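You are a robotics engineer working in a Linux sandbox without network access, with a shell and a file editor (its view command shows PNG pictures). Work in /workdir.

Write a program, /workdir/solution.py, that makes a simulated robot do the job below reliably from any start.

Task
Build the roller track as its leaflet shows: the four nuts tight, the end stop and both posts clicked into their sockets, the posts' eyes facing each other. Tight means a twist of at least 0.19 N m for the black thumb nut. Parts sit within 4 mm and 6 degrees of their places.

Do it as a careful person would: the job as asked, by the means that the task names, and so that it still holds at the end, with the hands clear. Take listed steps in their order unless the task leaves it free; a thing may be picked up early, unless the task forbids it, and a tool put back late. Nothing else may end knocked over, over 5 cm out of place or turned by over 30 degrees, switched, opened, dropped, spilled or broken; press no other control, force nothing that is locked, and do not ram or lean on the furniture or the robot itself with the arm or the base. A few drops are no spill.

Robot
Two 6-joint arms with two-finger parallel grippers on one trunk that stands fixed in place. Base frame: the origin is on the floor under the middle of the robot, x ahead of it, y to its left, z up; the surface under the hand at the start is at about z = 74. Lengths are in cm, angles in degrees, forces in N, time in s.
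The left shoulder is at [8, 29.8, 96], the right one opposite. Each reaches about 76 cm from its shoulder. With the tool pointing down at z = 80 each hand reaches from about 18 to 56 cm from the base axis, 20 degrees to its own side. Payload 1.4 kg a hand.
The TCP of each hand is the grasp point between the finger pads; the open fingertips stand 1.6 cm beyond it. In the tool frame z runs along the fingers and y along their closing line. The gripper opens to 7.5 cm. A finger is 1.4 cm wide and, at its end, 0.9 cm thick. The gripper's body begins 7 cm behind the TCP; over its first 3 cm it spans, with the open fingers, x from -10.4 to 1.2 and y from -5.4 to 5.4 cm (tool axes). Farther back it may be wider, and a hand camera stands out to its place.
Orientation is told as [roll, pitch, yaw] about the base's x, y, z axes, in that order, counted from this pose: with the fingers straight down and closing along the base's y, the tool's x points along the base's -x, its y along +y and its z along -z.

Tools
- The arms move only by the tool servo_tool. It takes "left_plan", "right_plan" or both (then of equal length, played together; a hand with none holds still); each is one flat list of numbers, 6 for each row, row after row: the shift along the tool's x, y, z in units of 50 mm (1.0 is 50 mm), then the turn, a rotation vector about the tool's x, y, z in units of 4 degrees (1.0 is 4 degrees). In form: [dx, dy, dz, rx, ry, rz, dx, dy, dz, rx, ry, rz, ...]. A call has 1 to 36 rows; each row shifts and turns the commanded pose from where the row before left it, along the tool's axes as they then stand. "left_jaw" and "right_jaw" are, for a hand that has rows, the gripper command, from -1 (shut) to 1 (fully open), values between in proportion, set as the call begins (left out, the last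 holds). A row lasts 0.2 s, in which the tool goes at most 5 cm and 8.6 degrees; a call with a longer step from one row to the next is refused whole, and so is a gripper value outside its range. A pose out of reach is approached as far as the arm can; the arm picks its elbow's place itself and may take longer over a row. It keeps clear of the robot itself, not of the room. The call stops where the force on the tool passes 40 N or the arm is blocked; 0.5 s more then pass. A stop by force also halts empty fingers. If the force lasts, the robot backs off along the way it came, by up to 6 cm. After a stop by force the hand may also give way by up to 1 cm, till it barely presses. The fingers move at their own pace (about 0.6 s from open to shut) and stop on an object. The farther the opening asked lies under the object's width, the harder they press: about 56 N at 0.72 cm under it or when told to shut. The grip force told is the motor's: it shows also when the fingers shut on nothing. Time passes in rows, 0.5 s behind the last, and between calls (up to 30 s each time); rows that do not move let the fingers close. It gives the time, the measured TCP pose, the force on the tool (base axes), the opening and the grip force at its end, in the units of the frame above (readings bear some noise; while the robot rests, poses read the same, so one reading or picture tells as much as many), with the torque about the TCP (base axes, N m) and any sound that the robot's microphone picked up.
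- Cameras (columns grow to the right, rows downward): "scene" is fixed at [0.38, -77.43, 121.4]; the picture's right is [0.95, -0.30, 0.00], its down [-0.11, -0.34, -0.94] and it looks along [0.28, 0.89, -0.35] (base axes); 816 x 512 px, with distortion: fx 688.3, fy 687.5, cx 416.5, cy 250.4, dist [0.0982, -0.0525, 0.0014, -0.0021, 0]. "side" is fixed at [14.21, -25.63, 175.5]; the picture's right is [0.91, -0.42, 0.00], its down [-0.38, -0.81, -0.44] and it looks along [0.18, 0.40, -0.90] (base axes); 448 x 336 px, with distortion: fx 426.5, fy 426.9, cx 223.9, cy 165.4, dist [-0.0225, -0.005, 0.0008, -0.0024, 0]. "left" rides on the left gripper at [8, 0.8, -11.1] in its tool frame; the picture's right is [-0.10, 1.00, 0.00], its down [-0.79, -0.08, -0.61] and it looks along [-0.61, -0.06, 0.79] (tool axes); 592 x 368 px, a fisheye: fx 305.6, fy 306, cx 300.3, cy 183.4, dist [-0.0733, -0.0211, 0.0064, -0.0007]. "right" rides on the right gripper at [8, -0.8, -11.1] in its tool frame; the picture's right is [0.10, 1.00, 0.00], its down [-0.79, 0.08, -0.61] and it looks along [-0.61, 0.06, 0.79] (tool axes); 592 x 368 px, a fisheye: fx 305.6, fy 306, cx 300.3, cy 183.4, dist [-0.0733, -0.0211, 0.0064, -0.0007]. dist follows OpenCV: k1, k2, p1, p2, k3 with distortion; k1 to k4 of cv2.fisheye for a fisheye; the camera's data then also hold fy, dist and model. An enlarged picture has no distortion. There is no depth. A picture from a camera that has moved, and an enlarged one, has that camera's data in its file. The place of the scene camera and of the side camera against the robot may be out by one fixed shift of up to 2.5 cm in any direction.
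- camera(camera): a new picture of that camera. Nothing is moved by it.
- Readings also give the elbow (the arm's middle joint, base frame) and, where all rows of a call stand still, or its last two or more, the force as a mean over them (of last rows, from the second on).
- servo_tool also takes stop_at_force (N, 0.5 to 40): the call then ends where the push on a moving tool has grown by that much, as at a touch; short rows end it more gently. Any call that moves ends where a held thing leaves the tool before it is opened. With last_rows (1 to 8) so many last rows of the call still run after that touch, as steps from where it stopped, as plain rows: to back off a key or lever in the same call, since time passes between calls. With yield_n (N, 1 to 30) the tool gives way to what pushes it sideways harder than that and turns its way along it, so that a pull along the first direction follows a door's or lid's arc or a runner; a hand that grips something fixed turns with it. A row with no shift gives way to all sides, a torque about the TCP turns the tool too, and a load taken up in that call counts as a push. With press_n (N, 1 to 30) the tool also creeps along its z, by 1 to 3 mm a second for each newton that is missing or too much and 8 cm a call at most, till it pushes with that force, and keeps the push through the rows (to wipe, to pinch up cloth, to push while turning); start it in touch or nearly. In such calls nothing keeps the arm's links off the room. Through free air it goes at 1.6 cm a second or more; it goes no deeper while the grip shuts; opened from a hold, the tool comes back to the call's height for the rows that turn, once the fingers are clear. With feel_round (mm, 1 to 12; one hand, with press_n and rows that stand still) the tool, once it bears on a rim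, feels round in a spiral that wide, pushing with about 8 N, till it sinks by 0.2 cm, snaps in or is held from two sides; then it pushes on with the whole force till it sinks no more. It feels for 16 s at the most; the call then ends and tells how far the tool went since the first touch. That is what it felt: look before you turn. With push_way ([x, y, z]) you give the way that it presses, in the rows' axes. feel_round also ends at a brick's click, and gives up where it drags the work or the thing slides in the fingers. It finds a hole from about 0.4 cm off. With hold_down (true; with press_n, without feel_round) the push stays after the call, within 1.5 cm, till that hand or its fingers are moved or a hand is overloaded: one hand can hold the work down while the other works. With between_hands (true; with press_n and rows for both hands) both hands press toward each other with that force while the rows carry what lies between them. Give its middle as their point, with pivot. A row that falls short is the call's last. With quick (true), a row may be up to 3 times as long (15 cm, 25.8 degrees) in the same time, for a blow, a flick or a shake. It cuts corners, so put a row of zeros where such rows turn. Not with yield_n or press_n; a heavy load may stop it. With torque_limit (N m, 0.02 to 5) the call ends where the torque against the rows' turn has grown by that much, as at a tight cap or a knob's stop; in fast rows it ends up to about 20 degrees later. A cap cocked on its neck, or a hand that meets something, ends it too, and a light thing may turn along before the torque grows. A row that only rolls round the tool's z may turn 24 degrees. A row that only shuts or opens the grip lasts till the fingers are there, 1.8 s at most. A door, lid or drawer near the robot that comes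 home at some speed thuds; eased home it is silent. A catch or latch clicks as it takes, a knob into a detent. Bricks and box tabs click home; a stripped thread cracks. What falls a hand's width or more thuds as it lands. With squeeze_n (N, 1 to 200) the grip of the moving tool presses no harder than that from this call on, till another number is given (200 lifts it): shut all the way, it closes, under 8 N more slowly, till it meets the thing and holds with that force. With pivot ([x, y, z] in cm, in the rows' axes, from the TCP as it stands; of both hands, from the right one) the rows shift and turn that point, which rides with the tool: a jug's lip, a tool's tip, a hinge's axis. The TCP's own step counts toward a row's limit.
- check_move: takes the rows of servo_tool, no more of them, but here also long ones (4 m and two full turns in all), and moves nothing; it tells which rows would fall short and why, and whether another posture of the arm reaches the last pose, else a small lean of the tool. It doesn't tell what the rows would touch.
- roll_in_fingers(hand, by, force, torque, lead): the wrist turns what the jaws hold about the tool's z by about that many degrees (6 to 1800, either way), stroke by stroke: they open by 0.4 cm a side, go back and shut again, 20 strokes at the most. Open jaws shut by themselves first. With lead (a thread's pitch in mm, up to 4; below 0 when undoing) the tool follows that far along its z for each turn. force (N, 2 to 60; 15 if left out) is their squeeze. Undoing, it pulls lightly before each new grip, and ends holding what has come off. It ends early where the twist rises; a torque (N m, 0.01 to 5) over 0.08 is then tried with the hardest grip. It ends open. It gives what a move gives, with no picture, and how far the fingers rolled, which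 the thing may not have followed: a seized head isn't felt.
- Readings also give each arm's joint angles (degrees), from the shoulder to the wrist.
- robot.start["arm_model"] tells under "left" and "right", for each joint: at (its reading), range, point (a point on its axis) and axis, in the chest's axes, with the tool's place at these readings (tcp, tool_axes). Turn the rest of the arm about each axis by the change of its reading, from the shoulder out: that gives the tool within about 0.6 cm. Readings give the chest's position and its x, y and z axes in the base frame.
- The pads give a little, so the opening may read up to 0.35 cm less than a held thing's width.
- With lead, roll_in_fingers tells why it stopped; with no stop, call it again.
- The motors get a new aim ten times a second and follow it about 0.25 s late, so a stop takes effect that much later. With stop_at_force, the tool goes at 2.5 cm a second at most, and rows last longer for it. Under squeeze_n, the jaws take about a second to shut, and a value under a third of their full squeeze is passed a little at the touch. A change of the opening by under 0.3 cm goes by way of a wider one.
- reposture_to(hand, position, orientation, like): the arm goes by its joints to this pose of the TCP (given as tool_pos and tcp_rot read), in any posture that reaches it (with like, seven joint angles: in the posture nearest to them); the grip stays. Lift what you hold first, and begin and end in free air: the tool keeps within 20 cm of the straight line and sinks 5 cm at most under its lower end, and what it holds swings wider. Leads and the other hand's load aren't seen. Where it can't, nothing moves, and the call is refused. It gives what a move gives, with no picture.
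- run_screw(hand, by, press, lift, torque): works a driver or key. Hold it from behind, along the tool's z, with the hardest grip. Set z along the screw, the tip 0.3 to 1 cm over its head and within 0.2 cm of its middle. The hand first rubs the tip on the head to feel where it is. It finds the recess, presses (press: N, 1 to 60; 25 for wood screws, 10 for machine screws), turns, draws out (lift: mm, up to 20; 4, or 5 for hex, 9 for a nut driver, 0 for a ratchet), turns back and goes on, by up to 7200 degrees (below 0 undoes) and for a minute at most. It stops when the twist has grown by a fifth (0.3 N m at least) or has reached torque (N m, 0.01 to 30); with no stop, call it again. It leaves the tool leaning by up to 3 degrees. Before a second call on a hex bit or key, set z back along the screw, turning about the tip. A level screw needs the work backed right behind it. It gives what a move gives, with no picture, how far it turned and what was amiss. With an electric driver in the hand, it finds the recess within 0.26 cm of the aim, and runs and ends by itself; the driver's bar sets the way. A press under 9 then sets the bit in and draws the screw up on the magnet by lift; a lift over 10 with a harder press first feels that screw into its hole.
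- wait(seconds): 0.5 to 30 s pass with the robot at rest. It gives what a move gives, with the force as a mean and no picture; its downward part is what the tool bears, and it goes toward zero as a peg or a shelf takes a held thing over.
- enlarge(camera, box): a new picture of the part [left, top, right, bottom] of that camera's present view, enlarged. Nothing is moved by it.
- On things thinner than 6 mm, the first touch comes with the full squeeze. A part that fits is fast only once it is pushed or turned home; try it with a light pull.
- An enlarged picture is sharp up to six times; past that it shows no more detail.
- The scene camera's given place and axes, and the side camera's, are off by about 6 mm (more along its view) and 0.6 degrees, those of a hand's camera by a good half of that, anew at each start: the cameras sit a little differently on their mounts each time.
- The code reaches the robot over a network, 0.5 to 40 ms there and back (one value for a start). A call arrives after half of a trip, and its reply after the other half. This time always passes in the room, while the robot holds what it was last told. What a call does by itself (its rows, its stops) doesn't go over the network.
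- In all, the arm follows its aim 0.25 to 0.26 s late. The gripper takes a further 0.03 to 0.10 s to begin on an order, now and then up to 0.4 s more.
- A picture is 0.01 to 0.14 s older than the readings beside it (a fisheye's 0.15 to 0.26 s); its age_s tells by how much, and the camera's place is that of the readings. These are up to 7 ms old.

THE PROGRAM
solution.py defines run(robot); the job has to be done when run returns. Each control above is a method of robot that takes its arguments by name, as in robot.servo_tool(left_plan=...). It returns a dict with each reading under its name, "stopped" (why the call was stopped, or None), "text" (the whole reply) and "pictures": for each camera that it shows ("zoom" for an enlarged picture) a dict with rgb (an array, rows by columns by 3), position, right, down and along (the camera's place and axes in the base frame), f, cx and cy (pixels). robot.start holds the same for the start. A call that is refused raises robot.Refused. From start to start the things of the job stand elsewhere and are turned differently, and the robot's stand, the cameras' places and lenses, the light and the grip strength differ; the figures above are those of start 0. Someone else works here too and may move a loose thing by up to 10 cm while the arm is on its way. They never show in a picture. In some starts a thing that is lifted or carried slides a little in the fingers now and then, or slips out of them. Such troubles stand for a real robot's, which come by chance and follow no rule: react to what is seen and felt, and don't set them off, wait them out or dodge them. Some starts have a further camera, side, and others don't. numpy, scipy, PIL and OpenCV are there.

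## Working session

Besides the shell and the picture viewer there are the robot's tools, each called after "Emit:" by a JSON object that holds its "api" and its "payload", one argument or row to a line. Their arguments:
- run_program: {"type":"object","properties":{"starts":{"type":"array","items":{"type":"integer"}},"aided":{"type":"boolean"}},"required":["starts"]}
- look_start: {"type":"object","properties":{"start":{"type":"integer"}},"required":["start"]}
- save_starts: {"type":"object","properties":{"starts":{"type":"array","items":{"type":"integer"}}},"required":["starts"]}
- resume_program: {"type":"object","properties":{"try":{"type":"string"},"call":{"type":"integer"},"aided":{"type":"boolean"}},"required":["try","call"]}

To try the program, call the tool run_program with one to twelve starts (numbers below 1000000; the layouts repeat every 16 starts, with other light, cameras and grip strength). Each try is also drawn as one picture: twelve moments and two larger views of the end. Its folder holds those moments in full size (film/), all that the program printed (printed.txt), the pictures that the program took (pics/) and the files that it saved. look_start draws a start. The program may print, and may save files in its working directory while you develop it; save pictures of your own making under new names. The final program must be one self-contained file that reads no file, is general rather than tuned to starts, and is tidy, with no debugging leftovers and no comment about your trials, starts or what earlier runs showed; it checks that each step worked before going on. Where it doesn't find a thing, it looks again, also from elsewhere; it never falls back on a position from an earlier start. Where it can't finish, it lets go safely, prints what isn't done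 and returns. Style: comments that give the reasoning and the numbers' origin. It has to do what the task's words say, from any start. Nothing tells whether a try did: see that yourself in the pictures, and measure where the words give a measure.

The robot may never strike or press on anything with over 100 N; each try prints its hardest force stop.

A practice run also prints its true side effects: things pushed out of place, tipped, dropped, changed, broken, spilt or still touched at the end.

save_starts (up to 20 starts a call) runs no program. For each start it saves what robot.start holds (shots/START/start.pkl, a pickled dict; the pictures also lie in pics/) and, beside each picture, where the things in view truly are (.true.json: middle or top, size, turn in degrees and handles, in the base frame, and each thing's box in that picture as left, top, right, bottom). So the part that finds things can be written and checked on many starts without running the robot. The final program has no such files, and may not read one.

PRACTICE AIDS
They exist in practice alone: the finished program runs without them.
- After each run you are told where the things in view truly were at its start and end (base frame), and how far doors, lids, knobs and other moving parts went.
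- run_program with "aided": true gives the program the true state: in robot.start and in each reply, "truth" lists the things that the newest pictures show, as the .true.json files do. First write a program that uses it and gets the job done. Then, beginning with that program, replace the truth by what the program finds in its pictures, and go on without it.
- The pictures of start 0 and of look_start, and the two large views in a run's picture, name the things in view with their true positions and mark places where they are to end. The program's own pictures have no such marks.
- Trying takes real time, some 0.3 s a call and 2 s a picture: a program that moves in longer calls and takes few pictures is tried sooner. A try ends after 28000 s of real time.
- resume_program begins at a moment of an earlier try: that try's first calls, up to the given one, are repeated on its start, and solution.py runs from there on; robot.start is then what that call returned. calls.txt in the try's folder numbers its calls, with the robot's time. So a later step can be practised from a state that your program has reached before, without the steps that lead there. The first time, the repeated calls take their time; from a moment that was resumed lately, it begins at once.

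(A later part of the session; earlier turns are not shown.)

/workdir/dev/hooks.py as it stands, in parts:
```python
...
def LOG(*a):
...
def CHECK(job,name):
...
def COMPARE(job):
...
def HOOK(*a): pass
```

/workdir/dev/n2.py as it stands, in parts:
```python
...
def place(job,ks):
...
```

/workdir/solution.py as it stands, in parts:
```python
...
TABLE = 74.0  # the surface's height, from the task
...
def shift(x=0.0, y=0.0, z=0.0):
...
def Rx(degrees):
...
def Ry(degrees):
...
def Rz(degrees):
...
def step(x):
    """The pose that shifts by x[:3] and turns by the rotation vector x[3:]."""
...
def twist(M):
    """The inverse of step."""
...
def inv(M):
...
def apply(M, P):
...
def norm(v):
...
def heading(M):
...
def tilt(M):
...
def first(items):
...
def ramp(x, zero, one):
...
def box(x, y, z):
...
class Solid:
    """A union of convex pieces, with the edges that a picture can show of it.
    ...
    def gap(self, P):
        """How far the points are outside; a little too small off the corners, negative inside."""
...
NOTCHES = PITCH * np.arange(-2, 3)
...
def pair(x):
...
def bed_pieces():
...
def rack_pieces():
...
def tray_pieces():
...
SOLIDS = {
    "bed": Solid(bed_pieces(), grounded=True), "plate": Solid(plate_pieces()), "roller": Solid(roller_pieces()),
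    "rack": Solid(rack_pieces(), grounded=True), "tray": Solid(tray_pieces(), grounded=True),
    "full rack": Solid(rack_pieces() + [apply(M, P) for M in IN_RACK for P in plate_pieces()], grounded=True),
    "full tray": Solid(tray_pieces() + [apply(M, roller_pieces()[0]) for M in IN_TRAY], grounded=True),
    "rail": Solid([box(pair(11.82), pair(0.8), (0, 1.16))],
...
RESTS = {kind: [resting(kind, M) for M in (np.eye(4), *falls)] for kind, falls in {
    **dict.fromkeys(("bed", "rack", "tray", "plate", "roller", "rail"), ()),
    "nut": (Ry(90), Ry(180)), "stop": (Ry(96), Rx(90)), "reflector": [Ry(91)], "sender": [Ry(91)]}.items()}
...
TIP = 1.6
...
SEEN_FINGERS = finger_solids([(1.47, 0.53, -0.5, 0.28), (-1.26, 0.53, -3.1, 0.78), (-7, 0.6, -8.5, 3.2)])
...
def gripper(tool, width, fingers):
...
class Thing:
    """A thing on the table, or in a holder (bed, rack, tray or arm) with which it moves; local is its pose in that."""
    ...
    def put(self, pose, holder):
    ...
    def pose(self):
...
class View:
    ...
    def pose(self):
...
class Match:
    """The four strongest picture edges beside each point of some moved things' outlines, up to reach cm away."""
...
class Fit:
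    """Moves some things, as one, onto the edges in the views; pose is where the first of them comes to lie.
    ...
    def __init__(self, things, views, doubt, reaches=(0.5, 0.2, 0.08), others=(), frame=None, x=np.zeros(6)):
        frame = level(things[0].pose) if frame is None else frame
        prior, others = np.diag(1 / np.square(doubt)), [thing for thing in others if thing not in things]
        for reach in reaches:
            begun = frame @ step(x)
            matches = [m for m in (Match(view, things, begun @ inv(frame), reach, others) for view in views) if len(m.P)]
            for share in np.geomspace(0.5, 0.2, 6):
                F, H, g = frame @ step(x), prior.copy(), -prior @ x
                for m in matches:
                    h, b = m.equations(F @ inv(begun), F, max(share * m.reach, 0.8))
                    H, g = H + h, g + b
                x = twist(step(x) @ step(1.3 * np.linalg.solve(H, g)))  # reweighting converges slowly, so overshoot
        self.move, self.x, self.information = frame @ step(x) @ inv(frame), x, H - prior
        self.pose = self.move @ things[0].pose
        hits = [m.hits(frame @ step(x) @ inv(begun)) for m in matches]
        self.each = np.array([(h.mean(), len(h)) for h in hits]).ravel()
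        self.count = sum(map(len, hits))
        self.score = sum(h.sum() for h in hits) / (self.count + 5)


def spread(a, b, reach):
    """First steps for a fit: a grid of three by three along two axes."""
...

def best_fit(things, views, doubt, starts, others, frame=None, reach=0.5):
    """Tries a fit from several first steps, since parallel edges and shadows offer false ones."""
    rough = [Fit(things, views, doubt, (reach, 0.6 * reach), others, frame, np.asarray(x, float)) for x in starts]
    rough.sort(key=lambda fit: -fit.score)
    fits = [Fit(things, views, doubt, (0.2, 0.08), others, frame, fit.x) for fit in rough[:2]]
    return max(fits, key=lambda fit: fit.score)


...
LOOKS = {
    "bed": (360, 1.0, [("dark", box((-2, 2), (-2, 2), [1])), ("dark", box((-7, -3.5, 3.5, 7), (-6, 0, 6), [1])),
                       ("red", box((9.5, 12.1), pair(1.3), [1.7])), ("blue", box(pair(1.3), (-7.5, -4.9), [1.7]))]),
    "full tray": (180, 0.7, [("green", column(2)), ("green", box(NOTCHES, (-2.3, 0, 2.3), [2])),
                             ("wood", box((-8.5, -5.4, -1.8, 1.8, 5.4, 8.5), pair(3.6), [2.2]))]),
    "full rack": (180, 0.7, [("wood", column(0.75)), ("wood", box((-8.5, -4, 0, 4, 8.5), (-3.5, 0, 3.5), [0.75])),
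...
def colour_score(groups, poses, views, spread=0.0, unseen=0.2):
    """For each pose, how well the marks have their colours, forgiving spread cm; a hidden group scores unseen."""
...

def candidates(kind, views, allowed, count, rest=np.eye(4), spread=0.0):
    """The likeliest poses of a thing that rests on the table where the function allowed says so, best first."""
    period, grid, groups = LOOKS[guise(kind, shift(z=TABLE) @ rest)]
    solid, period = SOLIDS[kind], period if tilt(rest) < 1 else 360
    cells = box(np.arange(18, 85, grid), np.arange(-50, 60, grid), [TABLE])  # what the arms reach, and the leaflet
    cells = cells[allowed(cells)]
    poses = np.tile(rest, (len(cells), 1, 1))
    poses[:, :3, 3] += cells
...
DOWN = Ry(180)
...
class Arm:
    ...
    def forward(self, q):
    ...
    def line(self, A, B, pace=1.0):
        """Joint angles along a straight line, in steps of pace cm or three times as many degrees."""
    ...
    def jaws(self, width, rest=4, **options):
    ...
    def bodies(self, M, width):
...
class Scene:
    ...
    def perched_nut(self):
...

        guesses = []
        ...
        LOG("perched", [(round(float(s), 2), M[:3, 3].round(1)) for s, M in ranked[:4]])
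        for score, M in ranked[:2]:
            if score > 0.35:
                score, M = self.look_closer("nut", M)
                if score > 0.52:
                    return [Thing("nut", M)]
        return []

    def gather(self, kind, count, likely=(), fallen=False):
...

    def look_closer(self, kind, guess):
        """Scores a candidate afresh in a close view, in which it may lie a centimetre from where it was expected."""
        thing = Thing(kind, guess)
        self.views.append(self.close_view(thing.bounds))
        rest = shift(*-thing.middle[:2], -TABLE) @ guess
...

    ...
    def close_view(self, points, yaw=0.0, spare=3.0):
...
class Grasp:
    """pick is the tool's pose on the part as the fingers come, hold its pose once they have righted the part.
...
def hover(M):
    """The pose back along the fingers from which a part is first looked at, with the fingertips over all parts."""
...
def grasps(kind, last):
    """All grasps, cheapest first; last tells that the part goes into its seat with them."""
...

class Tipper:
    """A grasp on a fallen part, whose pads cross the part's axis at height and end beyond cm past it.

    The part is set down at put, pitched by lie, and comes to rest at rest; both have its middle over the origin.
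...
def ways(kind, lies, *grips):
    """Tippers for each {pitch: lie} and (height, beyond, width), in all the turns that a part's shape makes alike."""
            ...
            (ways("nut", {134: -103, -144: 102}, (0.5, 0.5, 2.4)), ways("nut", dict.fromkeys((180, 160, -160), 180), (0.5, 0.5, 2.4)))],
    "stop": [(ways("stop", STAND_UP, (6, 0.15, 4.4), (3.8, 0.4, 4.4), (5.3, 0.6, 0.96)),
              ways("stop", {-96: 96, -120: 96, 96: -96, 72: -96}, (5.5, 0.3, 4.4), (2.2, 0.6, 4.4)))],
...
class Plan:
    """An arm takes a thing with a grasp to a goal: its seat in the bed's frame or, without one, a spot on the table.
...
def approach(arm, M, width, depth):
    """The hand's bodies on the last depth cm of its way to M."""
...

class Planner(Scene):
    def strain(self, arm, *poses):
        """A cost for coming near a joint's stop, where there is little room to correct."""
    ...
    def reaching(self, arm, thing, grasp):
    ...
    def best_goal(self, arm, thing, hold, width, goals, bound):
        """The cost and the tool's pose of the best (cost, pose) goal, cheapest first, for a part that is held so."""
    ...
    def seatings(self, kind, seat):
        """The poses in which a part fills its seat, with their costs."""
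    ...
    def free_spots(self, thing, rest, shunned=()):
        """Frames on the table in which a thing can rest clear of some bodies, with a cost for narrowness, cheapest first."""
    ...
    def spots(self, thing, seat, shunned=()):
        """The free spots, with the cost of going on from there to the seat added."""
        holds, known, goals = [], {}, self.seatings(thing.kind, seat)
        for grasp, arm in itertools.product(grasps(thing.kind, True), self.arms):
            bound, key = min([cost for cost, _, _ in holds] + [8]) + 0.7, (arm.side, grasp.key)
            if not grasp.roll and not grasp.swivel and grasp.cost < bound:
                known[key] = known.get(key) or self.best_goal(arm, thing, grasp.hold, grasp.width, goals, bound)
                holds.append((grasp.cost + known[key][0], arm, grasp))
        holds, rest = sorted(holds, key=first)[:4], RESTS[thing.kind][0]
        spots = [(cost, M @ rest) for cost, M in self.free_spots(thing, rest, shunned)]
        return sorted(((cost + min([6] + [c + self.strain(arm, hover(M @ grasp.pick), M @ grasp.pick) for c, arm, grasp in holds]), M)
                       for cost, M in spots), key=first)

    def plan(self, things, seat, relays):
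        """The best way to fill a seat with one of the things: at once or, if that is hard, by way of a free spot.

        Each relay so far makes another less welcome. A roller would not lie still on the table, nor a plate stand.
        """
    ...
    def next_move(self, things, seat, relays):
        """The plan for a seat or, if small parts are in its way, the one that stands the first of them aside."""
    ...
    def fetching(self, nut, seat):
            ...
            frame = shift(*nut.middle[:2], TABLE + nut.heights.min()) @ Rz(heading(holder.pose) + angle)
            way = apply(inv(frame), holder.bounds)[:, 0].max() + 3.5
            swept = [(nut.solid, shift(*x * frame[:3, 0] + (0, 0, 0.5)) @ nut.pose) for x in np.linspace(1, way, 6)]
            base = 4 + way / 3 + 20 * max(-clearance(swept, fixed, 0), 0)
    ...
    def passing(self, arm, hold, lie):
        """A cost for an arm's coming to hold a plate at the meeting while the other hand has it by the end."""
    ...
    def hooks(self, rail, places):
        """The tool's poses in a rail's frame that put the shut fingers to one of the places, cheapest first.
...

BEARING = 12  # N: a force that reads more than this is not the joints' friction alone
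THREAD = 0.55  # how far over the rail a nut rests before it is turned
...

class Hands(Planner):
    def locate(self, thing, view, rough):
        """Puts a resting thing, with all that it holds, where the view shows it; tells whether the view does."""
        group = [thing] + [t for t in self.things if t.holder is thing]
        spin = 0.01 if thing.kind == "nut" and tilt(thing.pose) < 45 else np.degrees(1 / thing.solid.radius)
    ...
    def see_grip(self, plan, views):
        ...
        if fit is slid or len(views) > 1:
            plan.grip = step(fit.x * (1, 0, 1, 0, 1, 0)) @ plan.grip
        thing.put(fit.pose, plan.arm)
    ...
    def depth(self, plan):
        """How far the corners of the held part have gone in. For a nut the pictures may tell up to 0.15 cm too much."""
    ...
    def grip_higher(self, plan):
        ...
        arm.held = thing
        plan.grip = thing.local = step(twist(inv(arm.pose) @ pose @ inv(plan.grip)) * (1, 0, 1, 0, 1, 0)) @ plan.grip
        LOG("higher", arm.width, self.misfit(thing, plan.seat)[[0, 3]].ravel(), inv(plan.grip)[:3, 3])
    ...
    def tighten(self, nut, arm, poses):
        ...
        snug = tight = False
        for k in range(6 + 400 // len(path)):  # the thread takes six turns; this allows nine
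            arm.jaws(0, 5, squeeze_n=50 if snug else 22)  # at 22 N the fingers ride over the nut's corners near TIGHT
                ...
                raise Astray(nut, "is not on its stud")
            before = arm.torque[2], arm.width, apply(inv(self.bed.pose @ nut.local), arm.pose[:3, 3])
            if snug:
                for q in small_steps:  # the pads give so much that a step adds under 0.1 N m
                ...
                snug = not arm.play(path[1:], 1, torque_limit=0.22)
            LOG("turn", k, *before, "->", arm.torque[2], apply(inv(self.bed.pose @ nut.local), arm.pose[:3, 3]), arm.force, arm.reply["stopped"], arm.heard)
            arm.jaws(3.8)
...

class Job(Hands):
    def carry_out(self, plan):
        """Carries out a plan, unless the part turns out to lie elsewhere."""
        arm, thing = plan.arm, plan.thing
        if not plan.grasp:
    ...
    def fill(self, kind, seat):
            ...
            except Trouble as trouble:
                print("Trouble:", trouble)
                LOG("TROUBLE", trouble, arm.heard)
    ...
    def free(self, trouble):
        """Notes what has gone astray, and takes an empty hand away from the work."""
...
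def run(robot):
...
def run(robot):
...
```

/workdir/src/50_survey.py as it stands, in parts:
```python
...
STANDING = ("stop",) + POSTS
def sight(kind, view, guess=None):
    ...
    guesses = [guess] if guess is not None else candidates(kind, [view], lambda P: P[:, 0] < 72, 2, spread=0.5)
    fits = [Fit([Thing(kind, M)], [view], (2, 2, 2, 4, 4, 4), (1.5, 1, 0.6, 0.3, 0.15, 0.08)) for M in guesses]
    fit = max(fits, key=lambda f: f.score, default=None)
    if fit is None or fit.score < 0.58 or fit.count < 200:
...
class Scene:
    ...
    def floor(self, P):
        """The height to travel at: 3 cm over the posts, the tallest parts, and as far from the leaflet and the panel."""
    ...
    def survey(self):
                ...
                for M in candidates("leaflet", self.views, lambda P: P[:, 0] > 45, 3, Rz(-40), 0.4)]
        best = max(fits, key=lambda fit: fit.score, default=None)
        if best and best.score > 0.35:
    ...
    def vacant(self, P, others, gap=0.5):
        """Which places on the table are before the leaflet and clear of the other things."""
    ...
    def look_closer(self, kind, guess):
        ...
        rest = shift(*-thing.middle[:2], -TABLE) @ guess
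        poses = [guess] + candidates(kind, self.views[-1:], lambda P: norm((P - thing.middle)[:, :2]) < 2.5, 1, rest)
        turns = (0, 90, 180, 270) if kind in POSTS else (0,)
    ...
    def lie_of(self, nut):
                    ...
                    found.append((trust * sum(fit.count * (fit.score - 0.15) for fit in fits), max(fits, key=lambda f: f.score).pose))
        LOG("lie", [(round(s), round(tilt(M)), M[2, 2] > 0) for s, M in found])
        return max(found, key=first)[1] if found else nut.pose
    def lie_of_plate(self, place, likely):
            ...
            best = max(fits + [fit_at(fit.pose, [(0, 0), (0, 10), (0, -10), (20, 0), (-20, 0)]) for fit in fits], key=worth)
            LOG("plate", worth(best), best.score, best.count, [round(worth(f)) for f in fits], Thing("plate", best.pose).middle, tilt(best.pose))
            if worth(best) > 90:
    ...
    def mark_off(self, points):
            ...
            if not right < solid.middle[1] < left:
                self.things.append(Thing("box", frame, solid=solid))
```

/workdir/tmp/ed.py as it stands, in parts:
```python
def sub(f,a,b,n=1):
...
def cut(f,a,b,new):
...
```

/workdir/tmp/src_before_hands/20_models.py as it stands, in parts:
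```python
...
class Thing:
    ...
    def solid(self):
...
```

```bash
cd /workdir && cp -r src tmp/src_037 && cat tmp/ed.py && PYTHONPATH=tmp python3 - <<'EOF'
from ed import *
sub('30','''for h in hits]).ravel()\n''','''for h in hits]).ravel()  # dev\n''')
sub('70','''apply(inv(self.bed.pose @ nut.local), arm.pose[:3, 3])\n            if snug''','''apply(inv(self.bed.pose @ nut.local), arm.pose[:3, 3])  # dev\n            if snug''')
sub('70','for k in range(6 + 400','for _ in range(6 + 400')
sub('70','LOG("turn", k,','LOG("turn", _,')
sub('50','''        for score, M in ranked[:2]:
            if score > 0.35:
                score, M = self.look_closer("nut", M)
                if score > 0.52:
                    return [Thing("nut", M)]
        return []
''','''        for (score, M), yaw in itertools.product(ranked[:2], (0, 70)):
            if score > 0.35:
                score, M = max((score, M), self.look_closer("nut", M, yaw), key=first)
                if score > 0.52:
                    return [Thing("nut", M)]
        return []
''')
sub('50','def look_closer(self, kind, guess):','def look_closer(self, kind, guess, yaw=0.0):')
sub('50','self.views.append(self.close_view(thing.bounds))','self.views.append(self.close_view(thing.bounds, yaw))')
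EOF
cat > build.sh <<'EOF'
#!/bin/bash
# build.sh [extra dev file...] : development build; build.sh final : the tidy program
cd /workdir
if [ "$1" = final ]; then cat src/*.py | grep -vE '^\s*(LOG|CHECK|HOOK|COMPARE)\(|# dev$' | sed -e :a -e '/^\n*$/{$d;N;ba' -e '}' > solution.py; else
 (echo "import os; os.environ['OMP_NUM_THREADS']=os.environ['OPENBLAS_NUM_THREADS']='1'"; cat src/*.py dev/hooks.py "$@") > solution.py; fi
python3 -m py_compile solution.py
EOF
./build.sh final; cp solution.py tmp/final_a.py; wc solution.py; awk 'length>120{print FILENAME":"FNR": "length}' solution.py | wc -l; python3 -c "import pyflakes" ; python3 -c "import pycodestyle"; awk 'length>120{print FNR": "$0}' solution.py
```

```text
def sub(f,a,b,n=1):
    f=f if '/' in f else __import__('glob').glob('/workdir/src/%s*'%f)[0]
    s=open(f).read(); assert s.count(a)>=1,(f,a); open(f,'w').write(s.replace(a,b,n))
def cut(f,a,b,new):
    "replaces from a up to (not including) b"
    f=f if '/' in f else __import__('glob').glob('/workdir/src/%s*'%f)[0]
    s=open(f).read(); i=s.index(a); j=s.index(b,i) if b else len(s); open(f,'w').write(s[:i]+new+s[j:])
  2418  18016 133965 solution.py
73
271:     "stand": Solid([box((4, 16.4), pair(42), (78, 87))]),  # the front of the slab that bears the arms, in the base frame
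276: BARE = {"bed": Solid(bed_pieces()[1:]), "rack": Solid(rack_pieces()[1:]), "tray": Solid(tray_pieces()[1:])}  # without floors
353:     "red": (0, 17, 0.4), "blue": (218, 20, 0.4), "green": (143, 25, 0.35), "yellow": (50, 12, 0.5), "wood": (34, 13, 0.25)}
385:         return sum(sample(self.lab, (px + k * normal[:, ::-1] * (1, -1))[:, None] + across) / 300 for k in (-1.7, 0, 1.7))
412:         maps = {key: ramp(abs((hue - middle + 180) % 360 - 180), half + 4, half - 4) * ramp(saturation, least - 0.1, least + 0.1)
475:                 blockers = blockers or ([(t.solid, W, 0.04) for t, W in zip(things, poses)] + [(t.solid, t.pose, 0.04) for t in others]
476:                                         + [(s, W, 0.03) for s, W in gripper(view.tool, view.width, SEEN_FINGERS) + view.beside])
541:             matches = [m for m in (Match(view, things, begun @ inv(frame), reach, others) for view in views) if len(m.P)]
629:     "lying plate": (360, 0.5, [("busy", column(3.6)), ("busy", box(NOTCHES, [0], [3.6])), ("busy", box(pair(9.9), [0], (1, 3.5))),
630:                                ("pale", box((-9, -5.4, -1.8, 1.8, 5.4, 9), [0], (1, 3.8))), ("not busy", box(NOTCHES, [0], [1.6]))]),
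702:             maps = np.array([cv2.dilate(clear * (across - np.uint8((32 * i - 25) % 256) < 51), np.ones((size, size), np.uint8))
742:     """How far a rail's colour lies along its length from where it is thought to be, which its long edges cannot tell."""
775:     colour, poses, votes = "red" if post.kind == "reflector" else "black", [post.pose @ Rz(90 * k) for k in range(4)], []
998:         return np.array([apply(self.forward(q + 0.1 * e), point) - apply(self.forward(q), point) for e in np.eye(6)]) / 0.1
1080:     doubt = np.array([0.3, 0.6, 0.9, 4, 1.5, 3.5, 0.15, 0.15, 0.2])  # the wrist has most of the error that the task tells of
1122:         """The height to travel at: 3 cm over the posts, the tallest parts, and as far from the leaflet and the panel."""
1227:         """A list of the nut, if any, that lies flat on a holder's floor. Edges there fit by chance up to a score of 0.45."""
1258:                     guesses += candidates(kind, self.views, lambda P: self.vacant(P, [t for t in known if t.kind == kind]),
1307:             guesses = [candidates("nut", [view], lambda P: norm((P - nut.middle)[:, :2]) < 2, 1, rest) for view in views]
1309:                 fits = [best_fit([Thing("nut", M)], [view], (0.4, 0.4, 0.05 + lean / 40, lean, lean, 0.01 + tilt(rest) / 6),
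1310:                                  spread(0, 1, 0.3), self.things, reach=0.4) for view, some in zip(views, guesses) for M in some]
1312:                     found.append((trust * sum(fit.count * (fit.score - 0.15) for fit in fits), max(fits, key=lambda f: f.score).pose))
1316:         """The pose of a plate that fell near a place. It may stand, lie or lean on anything, so its fits are left free."""
1319:             sunk = np.any([t.solid.gap(apply(inv(t.pose), P)) < 0.3 - 0.7 * (t.kind != "plate") for t in self.things], 0)
1321:             return fit.count * (fit.score - 0.3) * ramp(np.mean(sunk | (P[:, 2] < TABLE - 0.5)), 0.4, 0.1) * ramp(pale, 0.3, 0.7)
1325:             return best_fit([plate], self.views[-2:], (1.5, 1.5, 1.5, 20, 8, 8), [(0, 0, 0, *lean, 0) for lean in leans],
1331:             guesses = likely + [M for lift in (0, 1.5, 3, 4.5) for kind, rest in (("plate", np.eye(4)), ("lying plate", Rx(90) @ shift(0, 0.3, -3.6)))
1332:                                 for M in candidates(kind, self.views[-2:], lambda P: norm((P - place - (x, y, 0))[:, :2]) < 14,
1335:             best = max(fits + [fit_at(fit.pose, [(0, 0), (0, 10), (0, -10), (20, 0), (-20, 0)]) for fit in fits], key=worth)
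1360:         P = np.vstack([apply(inv(frame), thing.bounds) for thing in self.things if thing.kind not in ("stand", "leaflet")])
1362:         self.area = Thing("area", frame, solid=Solid([box((front + 1.5, back + 1.5), (right - 1.5, left + 1.5), (0, 1))]))
1441:         self.pick = shift(z=flat * lean[1] * (self.width / 2 + 0.6)) @ at @ Rz(swivel) @ slot @ Rx(roll) @ inv(slot) @ hand
1462:     ways = [(yaw + half, offset, pitch, roll, swivel) for (yaw, width), half, offset, pitch, roll, swivel in itertools.product(
1463:         part.widths.items(), (0, 180), part.offsets, pitches, part.rolls, part.swivels) if width < 3 or not (roll or swivel)]
1488: # For each way that a part can fall: the ways to tip it a quarter turn back, and those that only take it to a roomier spot.
1489: # Near the table the hand can lean 46 degrees toward its camera and 36 toward its palm. A nut tips by itself from its top
1493:     "nut": [(ways("nut", {-70: 24, -54: 12, 44: -24}, (0.9, 0.5, 2.4)), ways("nut", {-90: 90, 90: -90}, (0.9, 0.5, 2.4))),
1494:             (ways("nut", {134: -103, -144: 102}, (0.5, 0.5, 2.4)), ways("nut", dict.fromkeys((180, 160, -160), 180), (0.5, 0.5, 2.4)))],
1520:     """The pose of a plate, turned by lie about its length, where both hands reach it with 13 degrees to all joints' stops."""
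1627:         """The cheapest plan under a bound that takes a thing to one of the goals, or only lifts it; None if none does."""
1642:                 best, bound = Plan(cost, thing, arm, grasp, known[key][1] @ inv(grasp.hold) if goals else None), cost - 0.3
1654:         """Frames on the table in which a thing can rest clear of some bodies, with a cost for narrowness, cheapest first."""
1661:         gaps = cv2.distanceTransform(np.pad(free.reshape(160, 160)[1:-1, 1:-1], 1).astype(np.uint8), cv2.DIST_L2, 5) * cell
1684:         return sorted(((cost + min([6] + [c + self.strain(arm, hover(M @ grasp.pick), M @ grasp.pick) for c, arm, grasp in holds]), M)
1736:         """The cheapest (cost, arm, grasp, end) that takes a part from a pose, with a level closing line, to one of the puts."""
1747:         """For each arm and way the cheapest put, (cost, arm, way, tool's pose), with that of going on to one of then."""
1798:                 M = frame @ shift(-behind, aside, max(1.3 - behind / 2, 0.6)) @ Rz(yaw) @ Ry(pitch) @ shift(z=TIP) @ DOWN
1803:                     bodies = approach(arm, M, 0, 5) + [b for t in (0.5, 1) for b in arm.bodies(shift(*pull[:2] * t) @ M, 0)]
1821:         """The cheapest plan for a lying plate, or None: a hand takes it crosswise, and the other turns it upright for it."""
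1824:             holds = [Grasp("plate", 0, offset, pitch, 0, 0, True) for offset in (0, 1.8) for pitch in (0, -6, -12, -18, -26, 12)]
1826:                                     for cost, M in [self.best_goal(arm, plate, grasp.hold, grasp.width, goals, 25)]), key=first)
1835:                         best, bound = Plan(cost, plate, arm, grasp, M @ inv(upright.hold), self.reaching(arm, plate, grasp)), cost - 0.2
1847:         for arm, (cost, place), lean, spin in itertools.product(self.arms, places, (10, 18, 26, 34, 42, 48), range(-110, 111, 22)):
1866:                 yield hooks, [start @ shift(-11.5 * end) @ Rz(-behind * end * a) @ shift(11.5 * end) for a in np.arange(angle, 2, -4.0)]
1888:                 bodies = approach(arm, M, 0, 5) + [b for t in (1, 2, 3) for b in arm.bodies(shift(*pull * t / 3) @ M, 0)]
1907:                 best = max(best, (min(len(run), 24) * (1 + pitch / 60) * (1 + (arm is near)), arm, run[-24:]), key=first)
1936:                 fit = max(fit, best_fit(group, [view], 1.5 * doubt, spread(0, 1, 1.7), self.things), key=lambda f: f.score)
1945:             thing.put(best_fit(group, [view], doubt, [(x, 0, 0, 0, 0, 0) for x in (0, -0.6, 0.6)], self.things).pose, None)
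1972:             below, likely = thing.bounds * (1, 1, 0) + (0, 0, TABLE + 1), [before] + [holder.pose @ M for holder, M in berths]
2005:         starts = [(x, 0, z, 0, pitch, 0) for x, z in ((0, 0), (0, 0.45), (0.4, 0.2), (-0.4, 0.2)) for pitch in (0, -2.5, 2.5)]
2024:                 fit = max(fit, best_fit(group, [view], doubt, spread(0, 1, reach), self.things, frame), key=lambda f: f.score)
2039:         near = grasp.pick @ shift(z=(top + 0.6 - apply(M, (0, 0, TIP))[2]) / M[2, 2])  # the fingertips just over the part
2063:         plan.origin, plan.grip = M @ inv(grasp.hold), step(twist(inv(arm.pose) @ M) * (1, 0, 1, 0, 1, 0)) @ inv(grasp.hold)
2073:         arm.jaws(arm.span + (1.5 if thing.kind in STANDING and holder else 0.7))  # a brush can pop a part out of its socket
2092:         """Takes a plate from the other hand. The arms disagree by millimetres and degrees, so it goes by its own picture."""
2163:             if norm(off[:, :2]).max() < 0.6 * part.play and abs(off[:, 2]).max() < 0.3 or abs(plan.arm.force[2]) > BEARING:
2182:         if thing.kind == "nut":  # it sinks only 0.45 cm, too little for pictures; so its collar first feels the stud's tip
2207:         return np.full(4, max(depth.mean() - 0.15, plan.rim - plan.arm.pose[2, 3])) if plan.thing.kind == "nut" else depth
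2247:         """Grips a part that stands loose in its socket 0.3 cm higher, in case a finger bears on a nut or rail beside it."""
2262:         return fit.score > (0.55 if thing.kind in ("plate", "rail") else 0.4) and off < 0.4  # long edges match by chance
2332:         """Gets a part of a kind into a seat, and makes sure of it. After whatever goes wrong it takes stock and goes on."""
2345:                         plan = self.next_move(sorted(parts, key=lambda t: norm(t.middle - self.arms[0].base)), seat, relays)
2387:         doubtful = [thing for thing in self.things if thing.holder is self.bed and thing.kind != "plate"]  # rails hide thoseTraceback (most recent call last):
  File "<string>", line 1, in <module>
    import pyflakes
ModuleNotFoundError: No module named 'pyflakes'
Traceback (most recent call last):
  File "<string>", line 1, in <module>
    import pycodestyle
ModuleNotFoundError: No module named 'pycodestyle'
```

```bash
cd /workdir && PYTHONPATH=tmp python3 - <<'EOF'
from ed import *
sub('60','[:, 0].max() + 3.5\n','[:, 0].max() + 5\n')
EOF
./build.sh final; cp solution.py tmp/final_a.py
PYTHONPATH=tmp python3 - <<'EOF'
from ed import *
# ---- models
sub('20','''(78, 87))]),  # the front of the slab that bears the arms, in the base frame''','''(78, 87))]),  # the front of the arms' slab, in the base frame''')
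sub('20','''BARE = {"bed": Solid(bed_pieces()[1:]), "rack": Solid(rack_pieces()[1:]), "tray": Solid(tray_pieces()[1:])}  # without floors''',
'''BARE = {  # the holders without their floors
    "bed": Solid(bed_pieces()[1:]), "rack": Solid(rack_pieces()[1:]), "tray": Solid(tray_pieces()[1:])}''')
# ---- vision
sub('30','''"green": (143, 25, 0.35), "yellow": (50, 12, 0.5), "wood": (34, 13, 0.25)}''','''"green": (143, 25, 0.35), "yellow": (50, 12, 0.5),
    "wood": (34, 13, 0.25)}''')
sub('30','''[:, None] + across) / 300 for k in (-1.7, 0, 1.7))''','''[:, None] + across) / 300
                   for k in (-1.7, 0, 1.7))''')
sub('30','''half + 4, half - 4) * ramp(saturation, least - 0.1, least + 0.1)
                for key,''','''half + 4, half - 4)
                * ramp(saturation, least - 0.1, least + 0.1) for key,''')
sub('30','''                blockers = blockers or ([(t.solid, W, 0.04) for t, W in zip(things, poses)] + [(t.solid, t.pose, 0.04) for t in others]
                                        + [(s, W, 0.03) for s, W in gripper(view.tool, view.width, SEEN_FINGERS) + view.beside])''',
'''                blockers = blockers or (
                    [(t.solid, W, 0.04) for t, W in zip(things, poses)] + [(t.solid, t.pose, 0.04) for t in others]
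                    + [(s, W, 0.03) for s, W in gripper(view.tool, view.width, SEEN_FINGERS) + view.beside])''')
sub('30','''            matches = [m for m in (Match(view, things, begun @ inv(frame), reach, others) for view in views) if len(m.P)]''',
'''            matches = [m for m in (Match(view, things, begun @ inv(frame), reach, others) for view in views)
                       if len(m.P)]''')
# ---- search
sub('35','''("busy", box(NOTCHES, [0], [3.6])), ("busy", box(pair(9.9), [0], (1, 3.5))),
                               ("pale", box((-9, -5.4, -1.8, 1.8, 5.4, 9), [0], (1, 3.8))), ("not busy",''','''("busy", box(NOTCHES, [0], [3.6])),
                               ("busy", box(pair(9.9), [0], (1, 3.5))),
                               ("pale", box((-9, -5.4, -1.8, 1.8, 5.4, 9), [0], (1, 3.8))),
                               ("not busy",''')
sub('35','''            maps = np.array([cv2.dilate(clear * (across - np.uint8((32 * i - 25) % 256) < 51), np.ones((size, size), np.uint8))
                             for i in range(8)])''','''            # Eight directions, each taking the edges within 18 degrees of it.
            maps = np.array([cv2.dilate(clear * (across - np.uint8((32 * i - 25) % 256) < 51),
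                                        np.ones((size, size), np.uint8)) for i in range(8)])''')
sub('35','''"""How far a rail's colour lies along its length from where it is thought to be, which its long edges cannot tell."""''','''"""How far a rail's colour lies along it from where it is thought to be, which its long edges cannot tell."""''')
sub('35','''    colour, poses, votes = "red" if post.kind == "reflector" else "black", [post.pose @ Rz(90 * k) for k in range(4)], []''',
'''    colour = "red" if post.kind == "reflector" else "black"
    poses, votes = [post.pose @ Rz(90 * k) for k in range(4)], []''')
# ---- arm
sub('40','''        return np.array([apply(self.forward(q + 0.1 * e), point) - apply(self.forward(q), point) for e in np.eye(6)]) / 0.1''',
'''        return np.array([apply(self.forward(q + 0.1 * e), point) - apply(self.forward(q), point)
                         for e in np.eye(6)]) / 0.1''')
# ---- survey
sub('50','''    doubt = np.array([0.3, 0.6, 0.9, 4, 1.5, 3.5, 0.15, 0.15, 0.2])  # the wrist has most of the error that the task tells of''',
'''    doubt = np.array([0.3, 0.6, 0.9, 4, 1.5, 3.5, 0.15, 0.15, 0.2])  # most of the task's 2 to 6 degrees is in the wrist''')
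sub('50','''"""The height to travel at: 3 cm over the posts, the tallest parts, and as far from the leaflet and the panel."""''','''"""The height to travel at: 3 cm over the posts, the tallest parts, and as far from leaflets and the panel."""''')
sub('50','''"""A list of the nut, if any, that lies flat on a holder's floor. Edges there fit by chance up to a score of 0.45."""''','''"""A list of the nut, if any, that lies flat on a holder's floor. Edges there score up to 0.45 by chance."""''')
sub('50','''                    guesses += candidates(kind, self.views, lambda P: self.vacant(P, [t for t in known if t.kind == kind]),
                                          2, shift(z=lift) @ rest, 0.15)''','''                    guesses += candidates(kind, self.views,
                                          lambda P: self.vacant(P, [t for t in known if t.kind == kind]),
                                          2, shift(z=lift) @ rest, 0.15)''')
cut('50','''            guesses = [candidates("nut", [view], lambda P: norm((P - nut''','''        LOG("lie"''','''            guesses = [(view, M) for view in views for M in candidates("nut", [view], around(nut.middle, 2), 1, rest)]
            for lean, trust in ((0.2, 1), (8, 0.9)):
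                doubt = 0.4, 0.4, 0.05 + lean / 40, lean, lean, 0.01 + tilt(rest) / 6
                fits = [best_fit([Thing("nut", M)], [view], doubt, spread(0, 1, 0.3), self.things, reach=0.4)
                        for view, M in guesses]
                if fits:
                    found.append((trust * sum(fit.count * (fit.score - 0.15) for fit in fits), surest(fits).pose))
''')
sub('50','''candidates(kind, self.views[-1:], lambda P: norm((P - thing.middle)[:, :2]) < 2.5, 1, rest)''','''candidates(kind, self.views[-1:], around(thing.middle, 2.5), 1, rest)''')
sub('35','''def candidates(kind,''','''def around(place, radius):
    """The test for lying within a radius of a place, seen from above."""
    return lambda P: norm((P - place)[:, :2]) < radius


def candidates(kind,''')
sub('30','''def best_fit(things''','''def surest(fits):
    return max(fits, key=lambda fit: fit.score, default=None)


def best_fit(things''')
sub('30','''    fits = [Fit(things, views, doubt, (0.2, 0.08), others, frame, fit.x) for fit in rough[:2]]
    return max(fits, key=lambda fit: fit.score)''','''    return surest([Fit(things, views, doubt, (0.2, 0.08), others, frame, fit.x) for fit in rough[:2]])''')
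sub('50','''    fits = [Fit([Thing(kind, M)], [view], (2, 2, 2, 4, 4, 4), (1.5, 1, 0.6, 0.3, 0.15, 0.08)) for M in guesses]
    fit = max(fits, key=lambda f: f.score, default=None)''','''    fit = surest([Fit([Thing(kind, M)], [view], (2, 2, 2, 4, 4, 4), (1.5, 1, 0.6, 0.3, 0.15, 0.08)) for M in guesses])''')
sub('50','best = max(fits, key=lambda fit: fit.score, default=None)','best = surest(fits)')
cut('50','''        """The pose of a plate that fell near''','''            LOG("plate", worth''','''        """The pose of a plate that fell near a place. It may stand, lie or lean on anything, so its fits are free."""
        def worth(fit):  # a chance fit has 0.3 of its outline on edges, a true one over 0.6 of some 500 points
            P = apply(fit.pose, SOLIDS["plate"].points)
            sunk = np.any([t.solid.gap(apply(inv(t.pose), P)) < 0.3 - 0.7 * (t.kind != "plate") for t in self.things]
                          + [P[:, 2] < TABLE - 0.5], 0)
            pale = colour_score(LOOKS["plate"][2][-1:], fit.pose[None], self.views[-2:])[0]
            return fit.count * (fit.score - 0.3) * ramp(sunk.mean(), 0.4, 0.1) * ramp(pale, 0.3, 0.7)

        def fit_at(M, leans):
            plate, starts = Thing("plate", M), [(0, 0, 0, *lean, 0) for lean in leans]
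            return best_fit([plate], self.views[-2:], (1.5, 1.5, 1.5, 20, 8, 8), starts, self.things,
                            shift(*plate.middle) @ Rz(heading(M)), 1)

        rests = {"plate": np.eye(4), "lying plate": Rx(90) @ shift(0, 0.3, -3.6)}
        for x, y in ((0, 0), (10, 0), (-8, 0), (0, 12), (0, -12)):
            middle, guesses = place + (x, y, 0), list(likely)
            if x or y:
                self.views += [self.close_view(middle[None], yaw, 14) for yaw in (-30, 30)]
            for lift, (kind, rest) in itertools.product((0, 1.5, 3, 4.5), rests.items()):
                guesses += candidates(kind, self.views[-2:], around(middle, 14), 3, shift(z=lift) @ rest, 0.15)
            fits = sorted((fit_at(M, [(0, 0)]) for M in guesses), key=worth)[-3:]
            fits += [fit_at(fit.pose, [(0, 0), (0, 10), (0, -10), (20, 0), (-20, 0)]) for fit in fits]
            best = max(fits, key=worth)
''')
sub('50','''        P = np.vstack([apply(inv(frame), thing.bounds) for thing in self.things if thing.kind not in ("stand", "leaflet")])''','''        P = np.vstack([apply(inv(frame), t.bounds) for t in self.things if t.kind not in ("stand", "leaflet")])''')
sub('50','''        self.area = Thing("area", frame, solid=Solid([box((front + 1.5, back + 1.5), (right - 1.5, left + 1.5), (0, 1))]))''','''        share = box((front + 1.5, back + 1.5), (right - 1.5, left + 1.5), (0, 1))
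        self.area = Thing("area", frame, solid=Solid([share]))''')
sub('50','''self.things.append(Thing("box", frame, solid=solid))''','''self.things.append(Thing("box", frame, solid=solid))\n\n''')
# ---- plan
sub('60','''        self.pick = shift(z=flat * lean[1] * (self.width / 2 + 0.6)) @ at @ Rz(swivel) @ slot @ Rx(roll) @ inv(slot) @ hand''',
'''        raised = shift(z=flat * lean[1] * (self.width / 2 + 0.6))
        self.pick = raised @ at @ Rz(swivel) @ slot @ Rx(roll) @ inv(slot) @ hand''')
cut('60','''    ways = [(yaw + half''','''

class Tipper''','''    choices = itertools.product(part.widths.items(), (0, 180), part.offsets, pitches, part.rolls, part.swivels)
    return sorted((Grasp(kind, yaw + half, offset, pitch, roll, swivel, last)
                   for (yaw, width), half, offset, pitch, roll, swivel in choices
                   if width < 3 or not (roll or swivel)), key=lambda grasp: grasp.cost)
''')
cut('60','''# For each way that a part can fall''','''    "stop": [(ways''','''# For each way that a part can fall: the ways to tip it a quarter turn back, and those that only take it to a roomier
# spot. Near the table the hand can lean 46 degrees toward its camera and 36 toward its palm. A nut tips by itself from
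# its top onto its rim beyond 65 degrees, and onto its collar within 37 of upright; its lies leave 12 degrees to spare.
STAND_UP = dict.fromkeys((-54, -62, 48, 58), 0)
FALLS = {
    "nut": [(ways("nut", {-70: 24, -54: 12, 44: -24}, (0.9, 0.5, 2.4)),
             ways("nut", {-90: 90, 90: -90}, (0.9, 0.5, 2.4))),
            (ways("nut", {134: -103, -144: 102}, (0.5, 0.5, 2.4)),
             ways("nut", dict.fromkeys((180, 160, -160), 180), (0.5, 0.5, 2.4)))],
''')
sub('60','''"""The pose of a plate, turned by lie about its length, where both hands reach it with 13 degrees to all joints' stops."""''','''"""The pose of a plate, turned by lie about its length, where both hands reach it 13 degrees off all stops."""''')
sub('60','''"""The cheapest plan under a bound that takes a thing to one of the goals, or only lifts it; None if none does."""''','''"""The cheapest plan under a bound that takes a thing to one of the goals, or only lifts it; or None."""''')
sub('60','''                best, bound = Plan(cost, thing, arm, grasp, known[key][1] @ inv(grasp.hold) if goals else None), cost - 0.3''',
'''                best = Plan(cost, thing, arm, grasp, known[key][1] @ inv(grasp.hold) if goals else None)
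                bound = cost - 0.3''')
sub('60','''"""Frames on the table in which a thing can rest clear of some bodies, with a cost for narrowness, cheapest first."""''','''"""Frames on the table where a thing can rest clear of some bodies, with costs for narrowness, best first."""''')
sub('60','''        gaps = cv2.distanceTransform(np.pad(free.reshape(160, 160)[1:-1, 1:-1], 1).astype(np.uint8), cv2.DIST_L2, 5) * cell''',
'''        free = np.pad(free.reshape(160, 160)[1:-1, 1:-1], 1)
        gaps = cv2.distanceTransform(free.astype(np.uint8), cv2.DIST_L2, 5) * cell''')
cut('60','''        """The free spots, with the cost of going on''','''    def plan(self''','''        """The free spots, with the cost of going on from there to the seat added."""
        def onward(M):
            return min([6] + [cost + self.strain(arm, hover(M @ grasp.pick), M @ grasp.pick)
                              for cost, arm, grasp in holds])

        holds, known, goals = [], {}, self.seatings(thing.kind, seat)
        for grasp, arm in itertools.product(grasps(thing.kind, True), self.arms):
            bound, key = min([cost for cost, _, _ in holds] + [8]) + 0.7, (arm.side, grasp.key)
            if not grasp.roll and not grasp.swivel and grasp.cost < bound:
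                known[key] = known.get(key) or self.best_goal(arm, thing, grasp.hold, grasp.width, goals, bound)
                holds.append((grasp.cost + known[key][0], arm, grasp))
        holds, rest = sorted(holds, key=first)[:4], RESTS[thing.kind][0]
        spots = [(cost, M @ rest) for cost, M in self.free_spots(thing, rest, shunned)]
        return sorted(((cost + onward(M), M) for cost, M in spots), key=first)

''')
sub('60','''"""The cheapest (cost, arm, grasp, end) that takes a part from a pose, with a level closing line, to one of the puts."""''','''"""The cheapest (cost, arm, grasp, end) that takes a part from a pose to a put, with a level closing line."""''')
sub('60','''"""For each arm and way the cheapest put, (cost, arm, way, tool's pose), with that of going on to one of then."""''','''"""For each arm and way the cheapest put, (cost, arm, way, tool's pose), counting the way on to one of then."""''')
sub('60','''                M = frame @ shift(-behind, aside, max(1.3 - behind / 2, 0.6)) @ Rz(yaw) @ Ry(pitch) @ shift(z=TIP) @ DOWN''',
'''                tip = frame @ shift(-behind, aside, max(1.3 - behind / 2, 0.6))
                M = tip @ Rz(yaw) @ Ry(pitch) @ shift(z=TIP) @ DOWN''')
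sub('60','''                    bodies = approach(arm, M, 0, 5) + [b for t in (0.5, 1) for b in arm.bodies(shift(*pull[:2] * t) @ M, 0)]''','''                    bodies = drawing(arm, M, pull[:2], 2)''')
sub('60','''                bodies = approach(arm, M, 0, 5) + [b for t in (1, 2, 3) for b in arm.bodies(shift(*pull * t / 3) @ M, 0)]''','''                bodies = drawing(arm, M, pull, 3)''')
sub('60','''class Planner(Scene):
''','''def drawing(arm, M, pull, steps):
    """The shut hand's bodies as it comes to M, and at some steps along a pull from there."""
    return approach(arm, M, 0, 5) + [body for k in range(steps)
                                     for body in arm.bodies(shift(*pull * (k + 1) / steps) @ M, 0)]


class Planner(Scene):
    """Chooses the arm, the grasp and the moves for each part."""

''')
sub('60','''"""The cheapest plan for a lying plate, or None: a hand takes it crosswise, and the other turns it upright for it."""''','''"""The cheapest plan for a lying plate, or None: a hand takes it crosswise, and the other turns it upright."""''')
sub('60','''for offset in (0, 1.8) for pitch in (0, -6, -12, -18, -26, 12)]
            rest, M, upright = min(((grasp.cost + cost + self.passing(arm, grasp.hold, 0), M, grasp) for grasp in holds
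                                    for cost, M in [self.best_goal(arm, plate, grasp.hold, grasp.width, goals, 25)]), key=first)''','''
                     for offset in (0, 1.8) for pitch in (0, -6, -12, -18, -26, 12)]
            ends = [self.best_goal(arm, plate, grasp.hold, grasp.width, goals, 25) for grasp in holds]
            rest, M, upright = min(((grasp.cost + cost + self.passing(arm, grasp.hold, 0), M, grasp)
                                    for grasp, (cost, M) in zip(holds, ends)), key=first)''')
sub('60','0, 0, True) \n','0, 0, True)\n')
sub('60','''                        best, bound = Plan(cost, plate, arm, grasp, M @ inv(upright.hold), self.reaching(arm, plate, grasp)), cost - 0.2
                        best.upright, best.origin = upright, pose''','''                        best = Plan(cost, plate, arm, grasp, M @ inv(upright.hold), self.reaching(arm, plate, grasp))
                        best.upright, best.origin, bound = upright, pose, cost - 0.2''')
sub('60','''        for arm, (cost, place), lean, spin in itertools.product(self.arms, places, (10, 18, 26, 34, 42, 48), range(-110, 111, 22)):''','''        for arm, (cost, place), lean, spin in itertools.product(
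                self.arms, places, (10, 18, 26, 34, 42, 48), range(-110, 111, 22)):''')
sub('60','''@ shift(11.5 * end) for a in np.arange(angle, 2, -4.0)]''','''@ shift(11.5 * end)
                              for a in np.arange(angle, 2, -4.0)]''')
sub('60','''                best = max(best, (min(len(run), 24) * (1 + pitch / 60) * (1 + (arm is near)), arm, run[-24:]), key=first)''','''                merit = min(len(run), 24) * (1 + pitch / 60) * (1 + (arm is near))
                best = max(best, (merit, arm, run[-24:]), key=first)''')
# ---- hands
sub('70','''class Hands(Planner):
''','''class Hands(Planner):
    """The single moves, each guided by pictures and checked by them, by the fingers' opening or by sound."""

''')
sub('70','''fit = max(fit, best_fit(group, [view], 1.5 * doubt, spread(0, 1, 1.7), self.things), key=lambda f: f.score)''','''fit = surest([fit, best_fit(group, [view], 1.5 * doubt, spread(0, 1, 1.7), self.things)])''')
sub('70','''fit = max(fit, best_fit(group, [view], doubt, spread(0, 1, reach), self.things, frame), key=lambda f: f.score)''','''fit = surest([fit, best_fit(group, [view], doubt, spread(0, 1, reach), self.things, frame)])''')
sub('70','''            thing.put(best_fit(group, [view], doubt, [(x, 0, 0, 0, 0, 0) for x in (0, -0.6, 0.6)], self.things).pose, None)''','''            starts = [(x, 0, 0, 0, 0, 0) for x in (0, -0.6, 0.6)]
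            thing.put(best_fit(group, [view], doubt, starts, self.things).pose, None)''')
sub('70','''            below, likely = thing.bounds * (1, 1, 0) + (0, 0, TABLE + 1), [before] + [holder.pose @ M for holder, M in berths]''','''            likely = [before] + [holder.pose @ M for holder, M in berths]
            below = thing.bounds * (1, 1, 0) + (0, 0, TABLE + 1)''')
sub('70','''(0.4, 0.2), (-0.4, 0.2)) for pitch in (0, -2.5, 2.5)]''','''(0.4, 0.2), (-0.4, 0.2))
                  for pitch in (0, -2.5, 2.5)]''')
sub('70','''/ M[2, 2])  # the fingertips just over the part''','''/ M[2, 2])  # fingertips just over the part''')
sub('70','''        plan.origin, plan.grip = M @ inv(grasp.hold), step(twist(inv(arm.pose) @ M) * (1, 0, 1, 0, 1, 0)) @ inv(grasp.hold)''','''        plan.origin, plan.grip = M @ inv(grasp.hold), step(twist(inv(arm.pose) @ M) * IN_PADS) @ inv(grasp.hold)''')
sub('70','step(fit.x * (1, 0, 1, 0, 1, 0))','step(fit.x * IN_PADS)')
sub('70','inv(plan.grip)) * (1, 0, 1, 0, 1, 0))','inv(plan.grip)) * IN_PADS)')
sub('70','''BEARING = 12 ''','''IN_PADS = (1, 0, 1, 0, 1, 0)  # the shifts and the turn, in the tool's axes, that the shut fingers do not take out
BEARING = 12 ''')
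sub('70','''        arm.jaws(arm.span + (1.5 if thing.kind in STANDING and holder else 0.7))  # a brush can pop a part out of its socket''','''        arm.jaws(arm.span + (1.5 if thing.kind in STANDING and holder else 0.7))  # a brush can pop it out of its socket''')
sub('70','''"""Takes a plate from the other hand. The arms disagree by millimetres and degrees, so it goes by its own picture."""''','''"""Takes a plate from the other hand, by its own picture, as the arms disagree by millimetres and degrees."""''')
sub('70','''            if norm(off[:, :2]).max() < 0.6 * part.play and abs(off[:, 2]).max() < 0.3 or abs(plan.arm.force[2]) > BEARING:''','''            there = norm(off[:, :2]).max() < 0.6 * part.play and abs(off[:, 2]).max() < 0.3
            if there or abs(plan.arm.force[2]) > BEARING:''')
sub('70','''  # it sinks only 0.45 cm, too little for pictures; so its collar first feels the stud's tip''','''  # it sinks only 0.45 cm, too little for pictures; so it first feels the stud's tip''')
sub('70','''        return np.full(4, max(depth.mean() - 0.15, plan.rim - plan.arm.pose[2, 3])) if plan.thing.kind == "nut" else depth''','''        if plan.thing.kind == "nut":
            return np.full(4, max(depth.mean() - 0.15, plan.rim - plan.arm.pose[2, 3]))
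        return depth''')
sub('70','''"""Grips a part that stands loose in its socket 0.3 cm higher, in case a finger bears on a nut or rail beside it."""''','''"""Grips a part that stands loose in its socket 0.3 cm higher, in case a finger bears on a nut or a rail."""''')
sub('70','''        return fit.score > (0.55 if thing.kind in ("plate", "rail") else 0.4) and off < 0.4  # long edges match by chance''','''        least = 0.55 if thing.kind in ("plate", "rail") else 0.4  # long edges also match by chance
        return fit.score > least and off < 0.4''')
# ---- job
sub('80','''class Job(Hands):
''','''class Job(Hands):
    """The order of the work, and what is done when a step goes wrong."""

''')
sub('80','''"""Gets a part of a kind into a seat, and makes sure of it. After whatever goes wrong it takes stock and goes on."""''','''"""Gets a part of a kind into a seat, and makes sure of it. After any trouble it takes stock and goes on."""''')
sub('80','''                        plan = self.next_move(sorted(parts, key=lambda t: norm(t.middle - self.arms[0].base)), seat, relays)''','''                        parts.sort(key=lambda t: norm(t.middle - self.arms[0].base))
                        plan = self.next_move(parts, seat, relays)''')
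sub('80','''[thing for thing in self.things if thing.holder is self.bed and thing.kind != "plate"]  # rails hide those''','''[t for t in self.things if t.holder is self.bed and t.kind != "plate"]  # the rails hide the plates''')
sub('80','''print("Trouble:", trouble)''','''print("Trouble while putting in a %s: %s" % (kind, trouble))''')
EOF
tail -c 200 src/50_survey.py | cat -A | tail -5; ./build.sh final; awk 'length>120{print FNR": "$0}' solution.py; grep -n " $" solution.py; grep -n -B3 "^# -----" solution.py | cut -c1-80
```

```text
lid([box((x - 0.5, x + long), (y - 0.5, y + wide), (0, 2.5)) + (*corner, 0)])$
            if not right < solid.middle[1] < left:$
                self.things.append(Thing("box", frame, solid=solid))$
$
$
34-        self.thing = thing
35-
36-
37:# ---------------------------------------------------------------------------
--
180-        return (np.maximum.reduceat(enter, self.first, axis=1) < np.minimum.
181-
182-
183:# --------------------------------------------------------------------------
--
348-        return (P[..., :2] @ sides[:, :2].T + sides[:, 2]).max(-1) <= gap
349-
350-
351:# --------------------------------------------------------------------------
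--
614-    return arm.told_mount @ step(x) if np.sum(abs(result.fun) < 1) > 130 els
615-
616-
617:# --------------------------------------------------------------------------
--
802-    return poses[np.argmax(votes)]
803-
804-
805:# --------------------------------------------------------------------------
--
1069-        return self.zoom(*middle, np.clip(np.r_[middle - low, high - middle
1070-
1071-
1072:# -------------------------------------------------------------------------
--
1115-    return places
1116-
1117-
1118:# -------------------------------------------------------------------------
--
1395-                self.things.append(Thing("box", frame, solid=solid))
1396-
1397-
1398:# -------------------------------------------------------------------------
--
1958-        return best[1:]
1959-
1960-
1961:# -------------------------------------------------------------------------
--
2360-        raise Trouble("the nut does not get tight")
2361-
2362-
2363:# -------------------------------------------------------------------------
```

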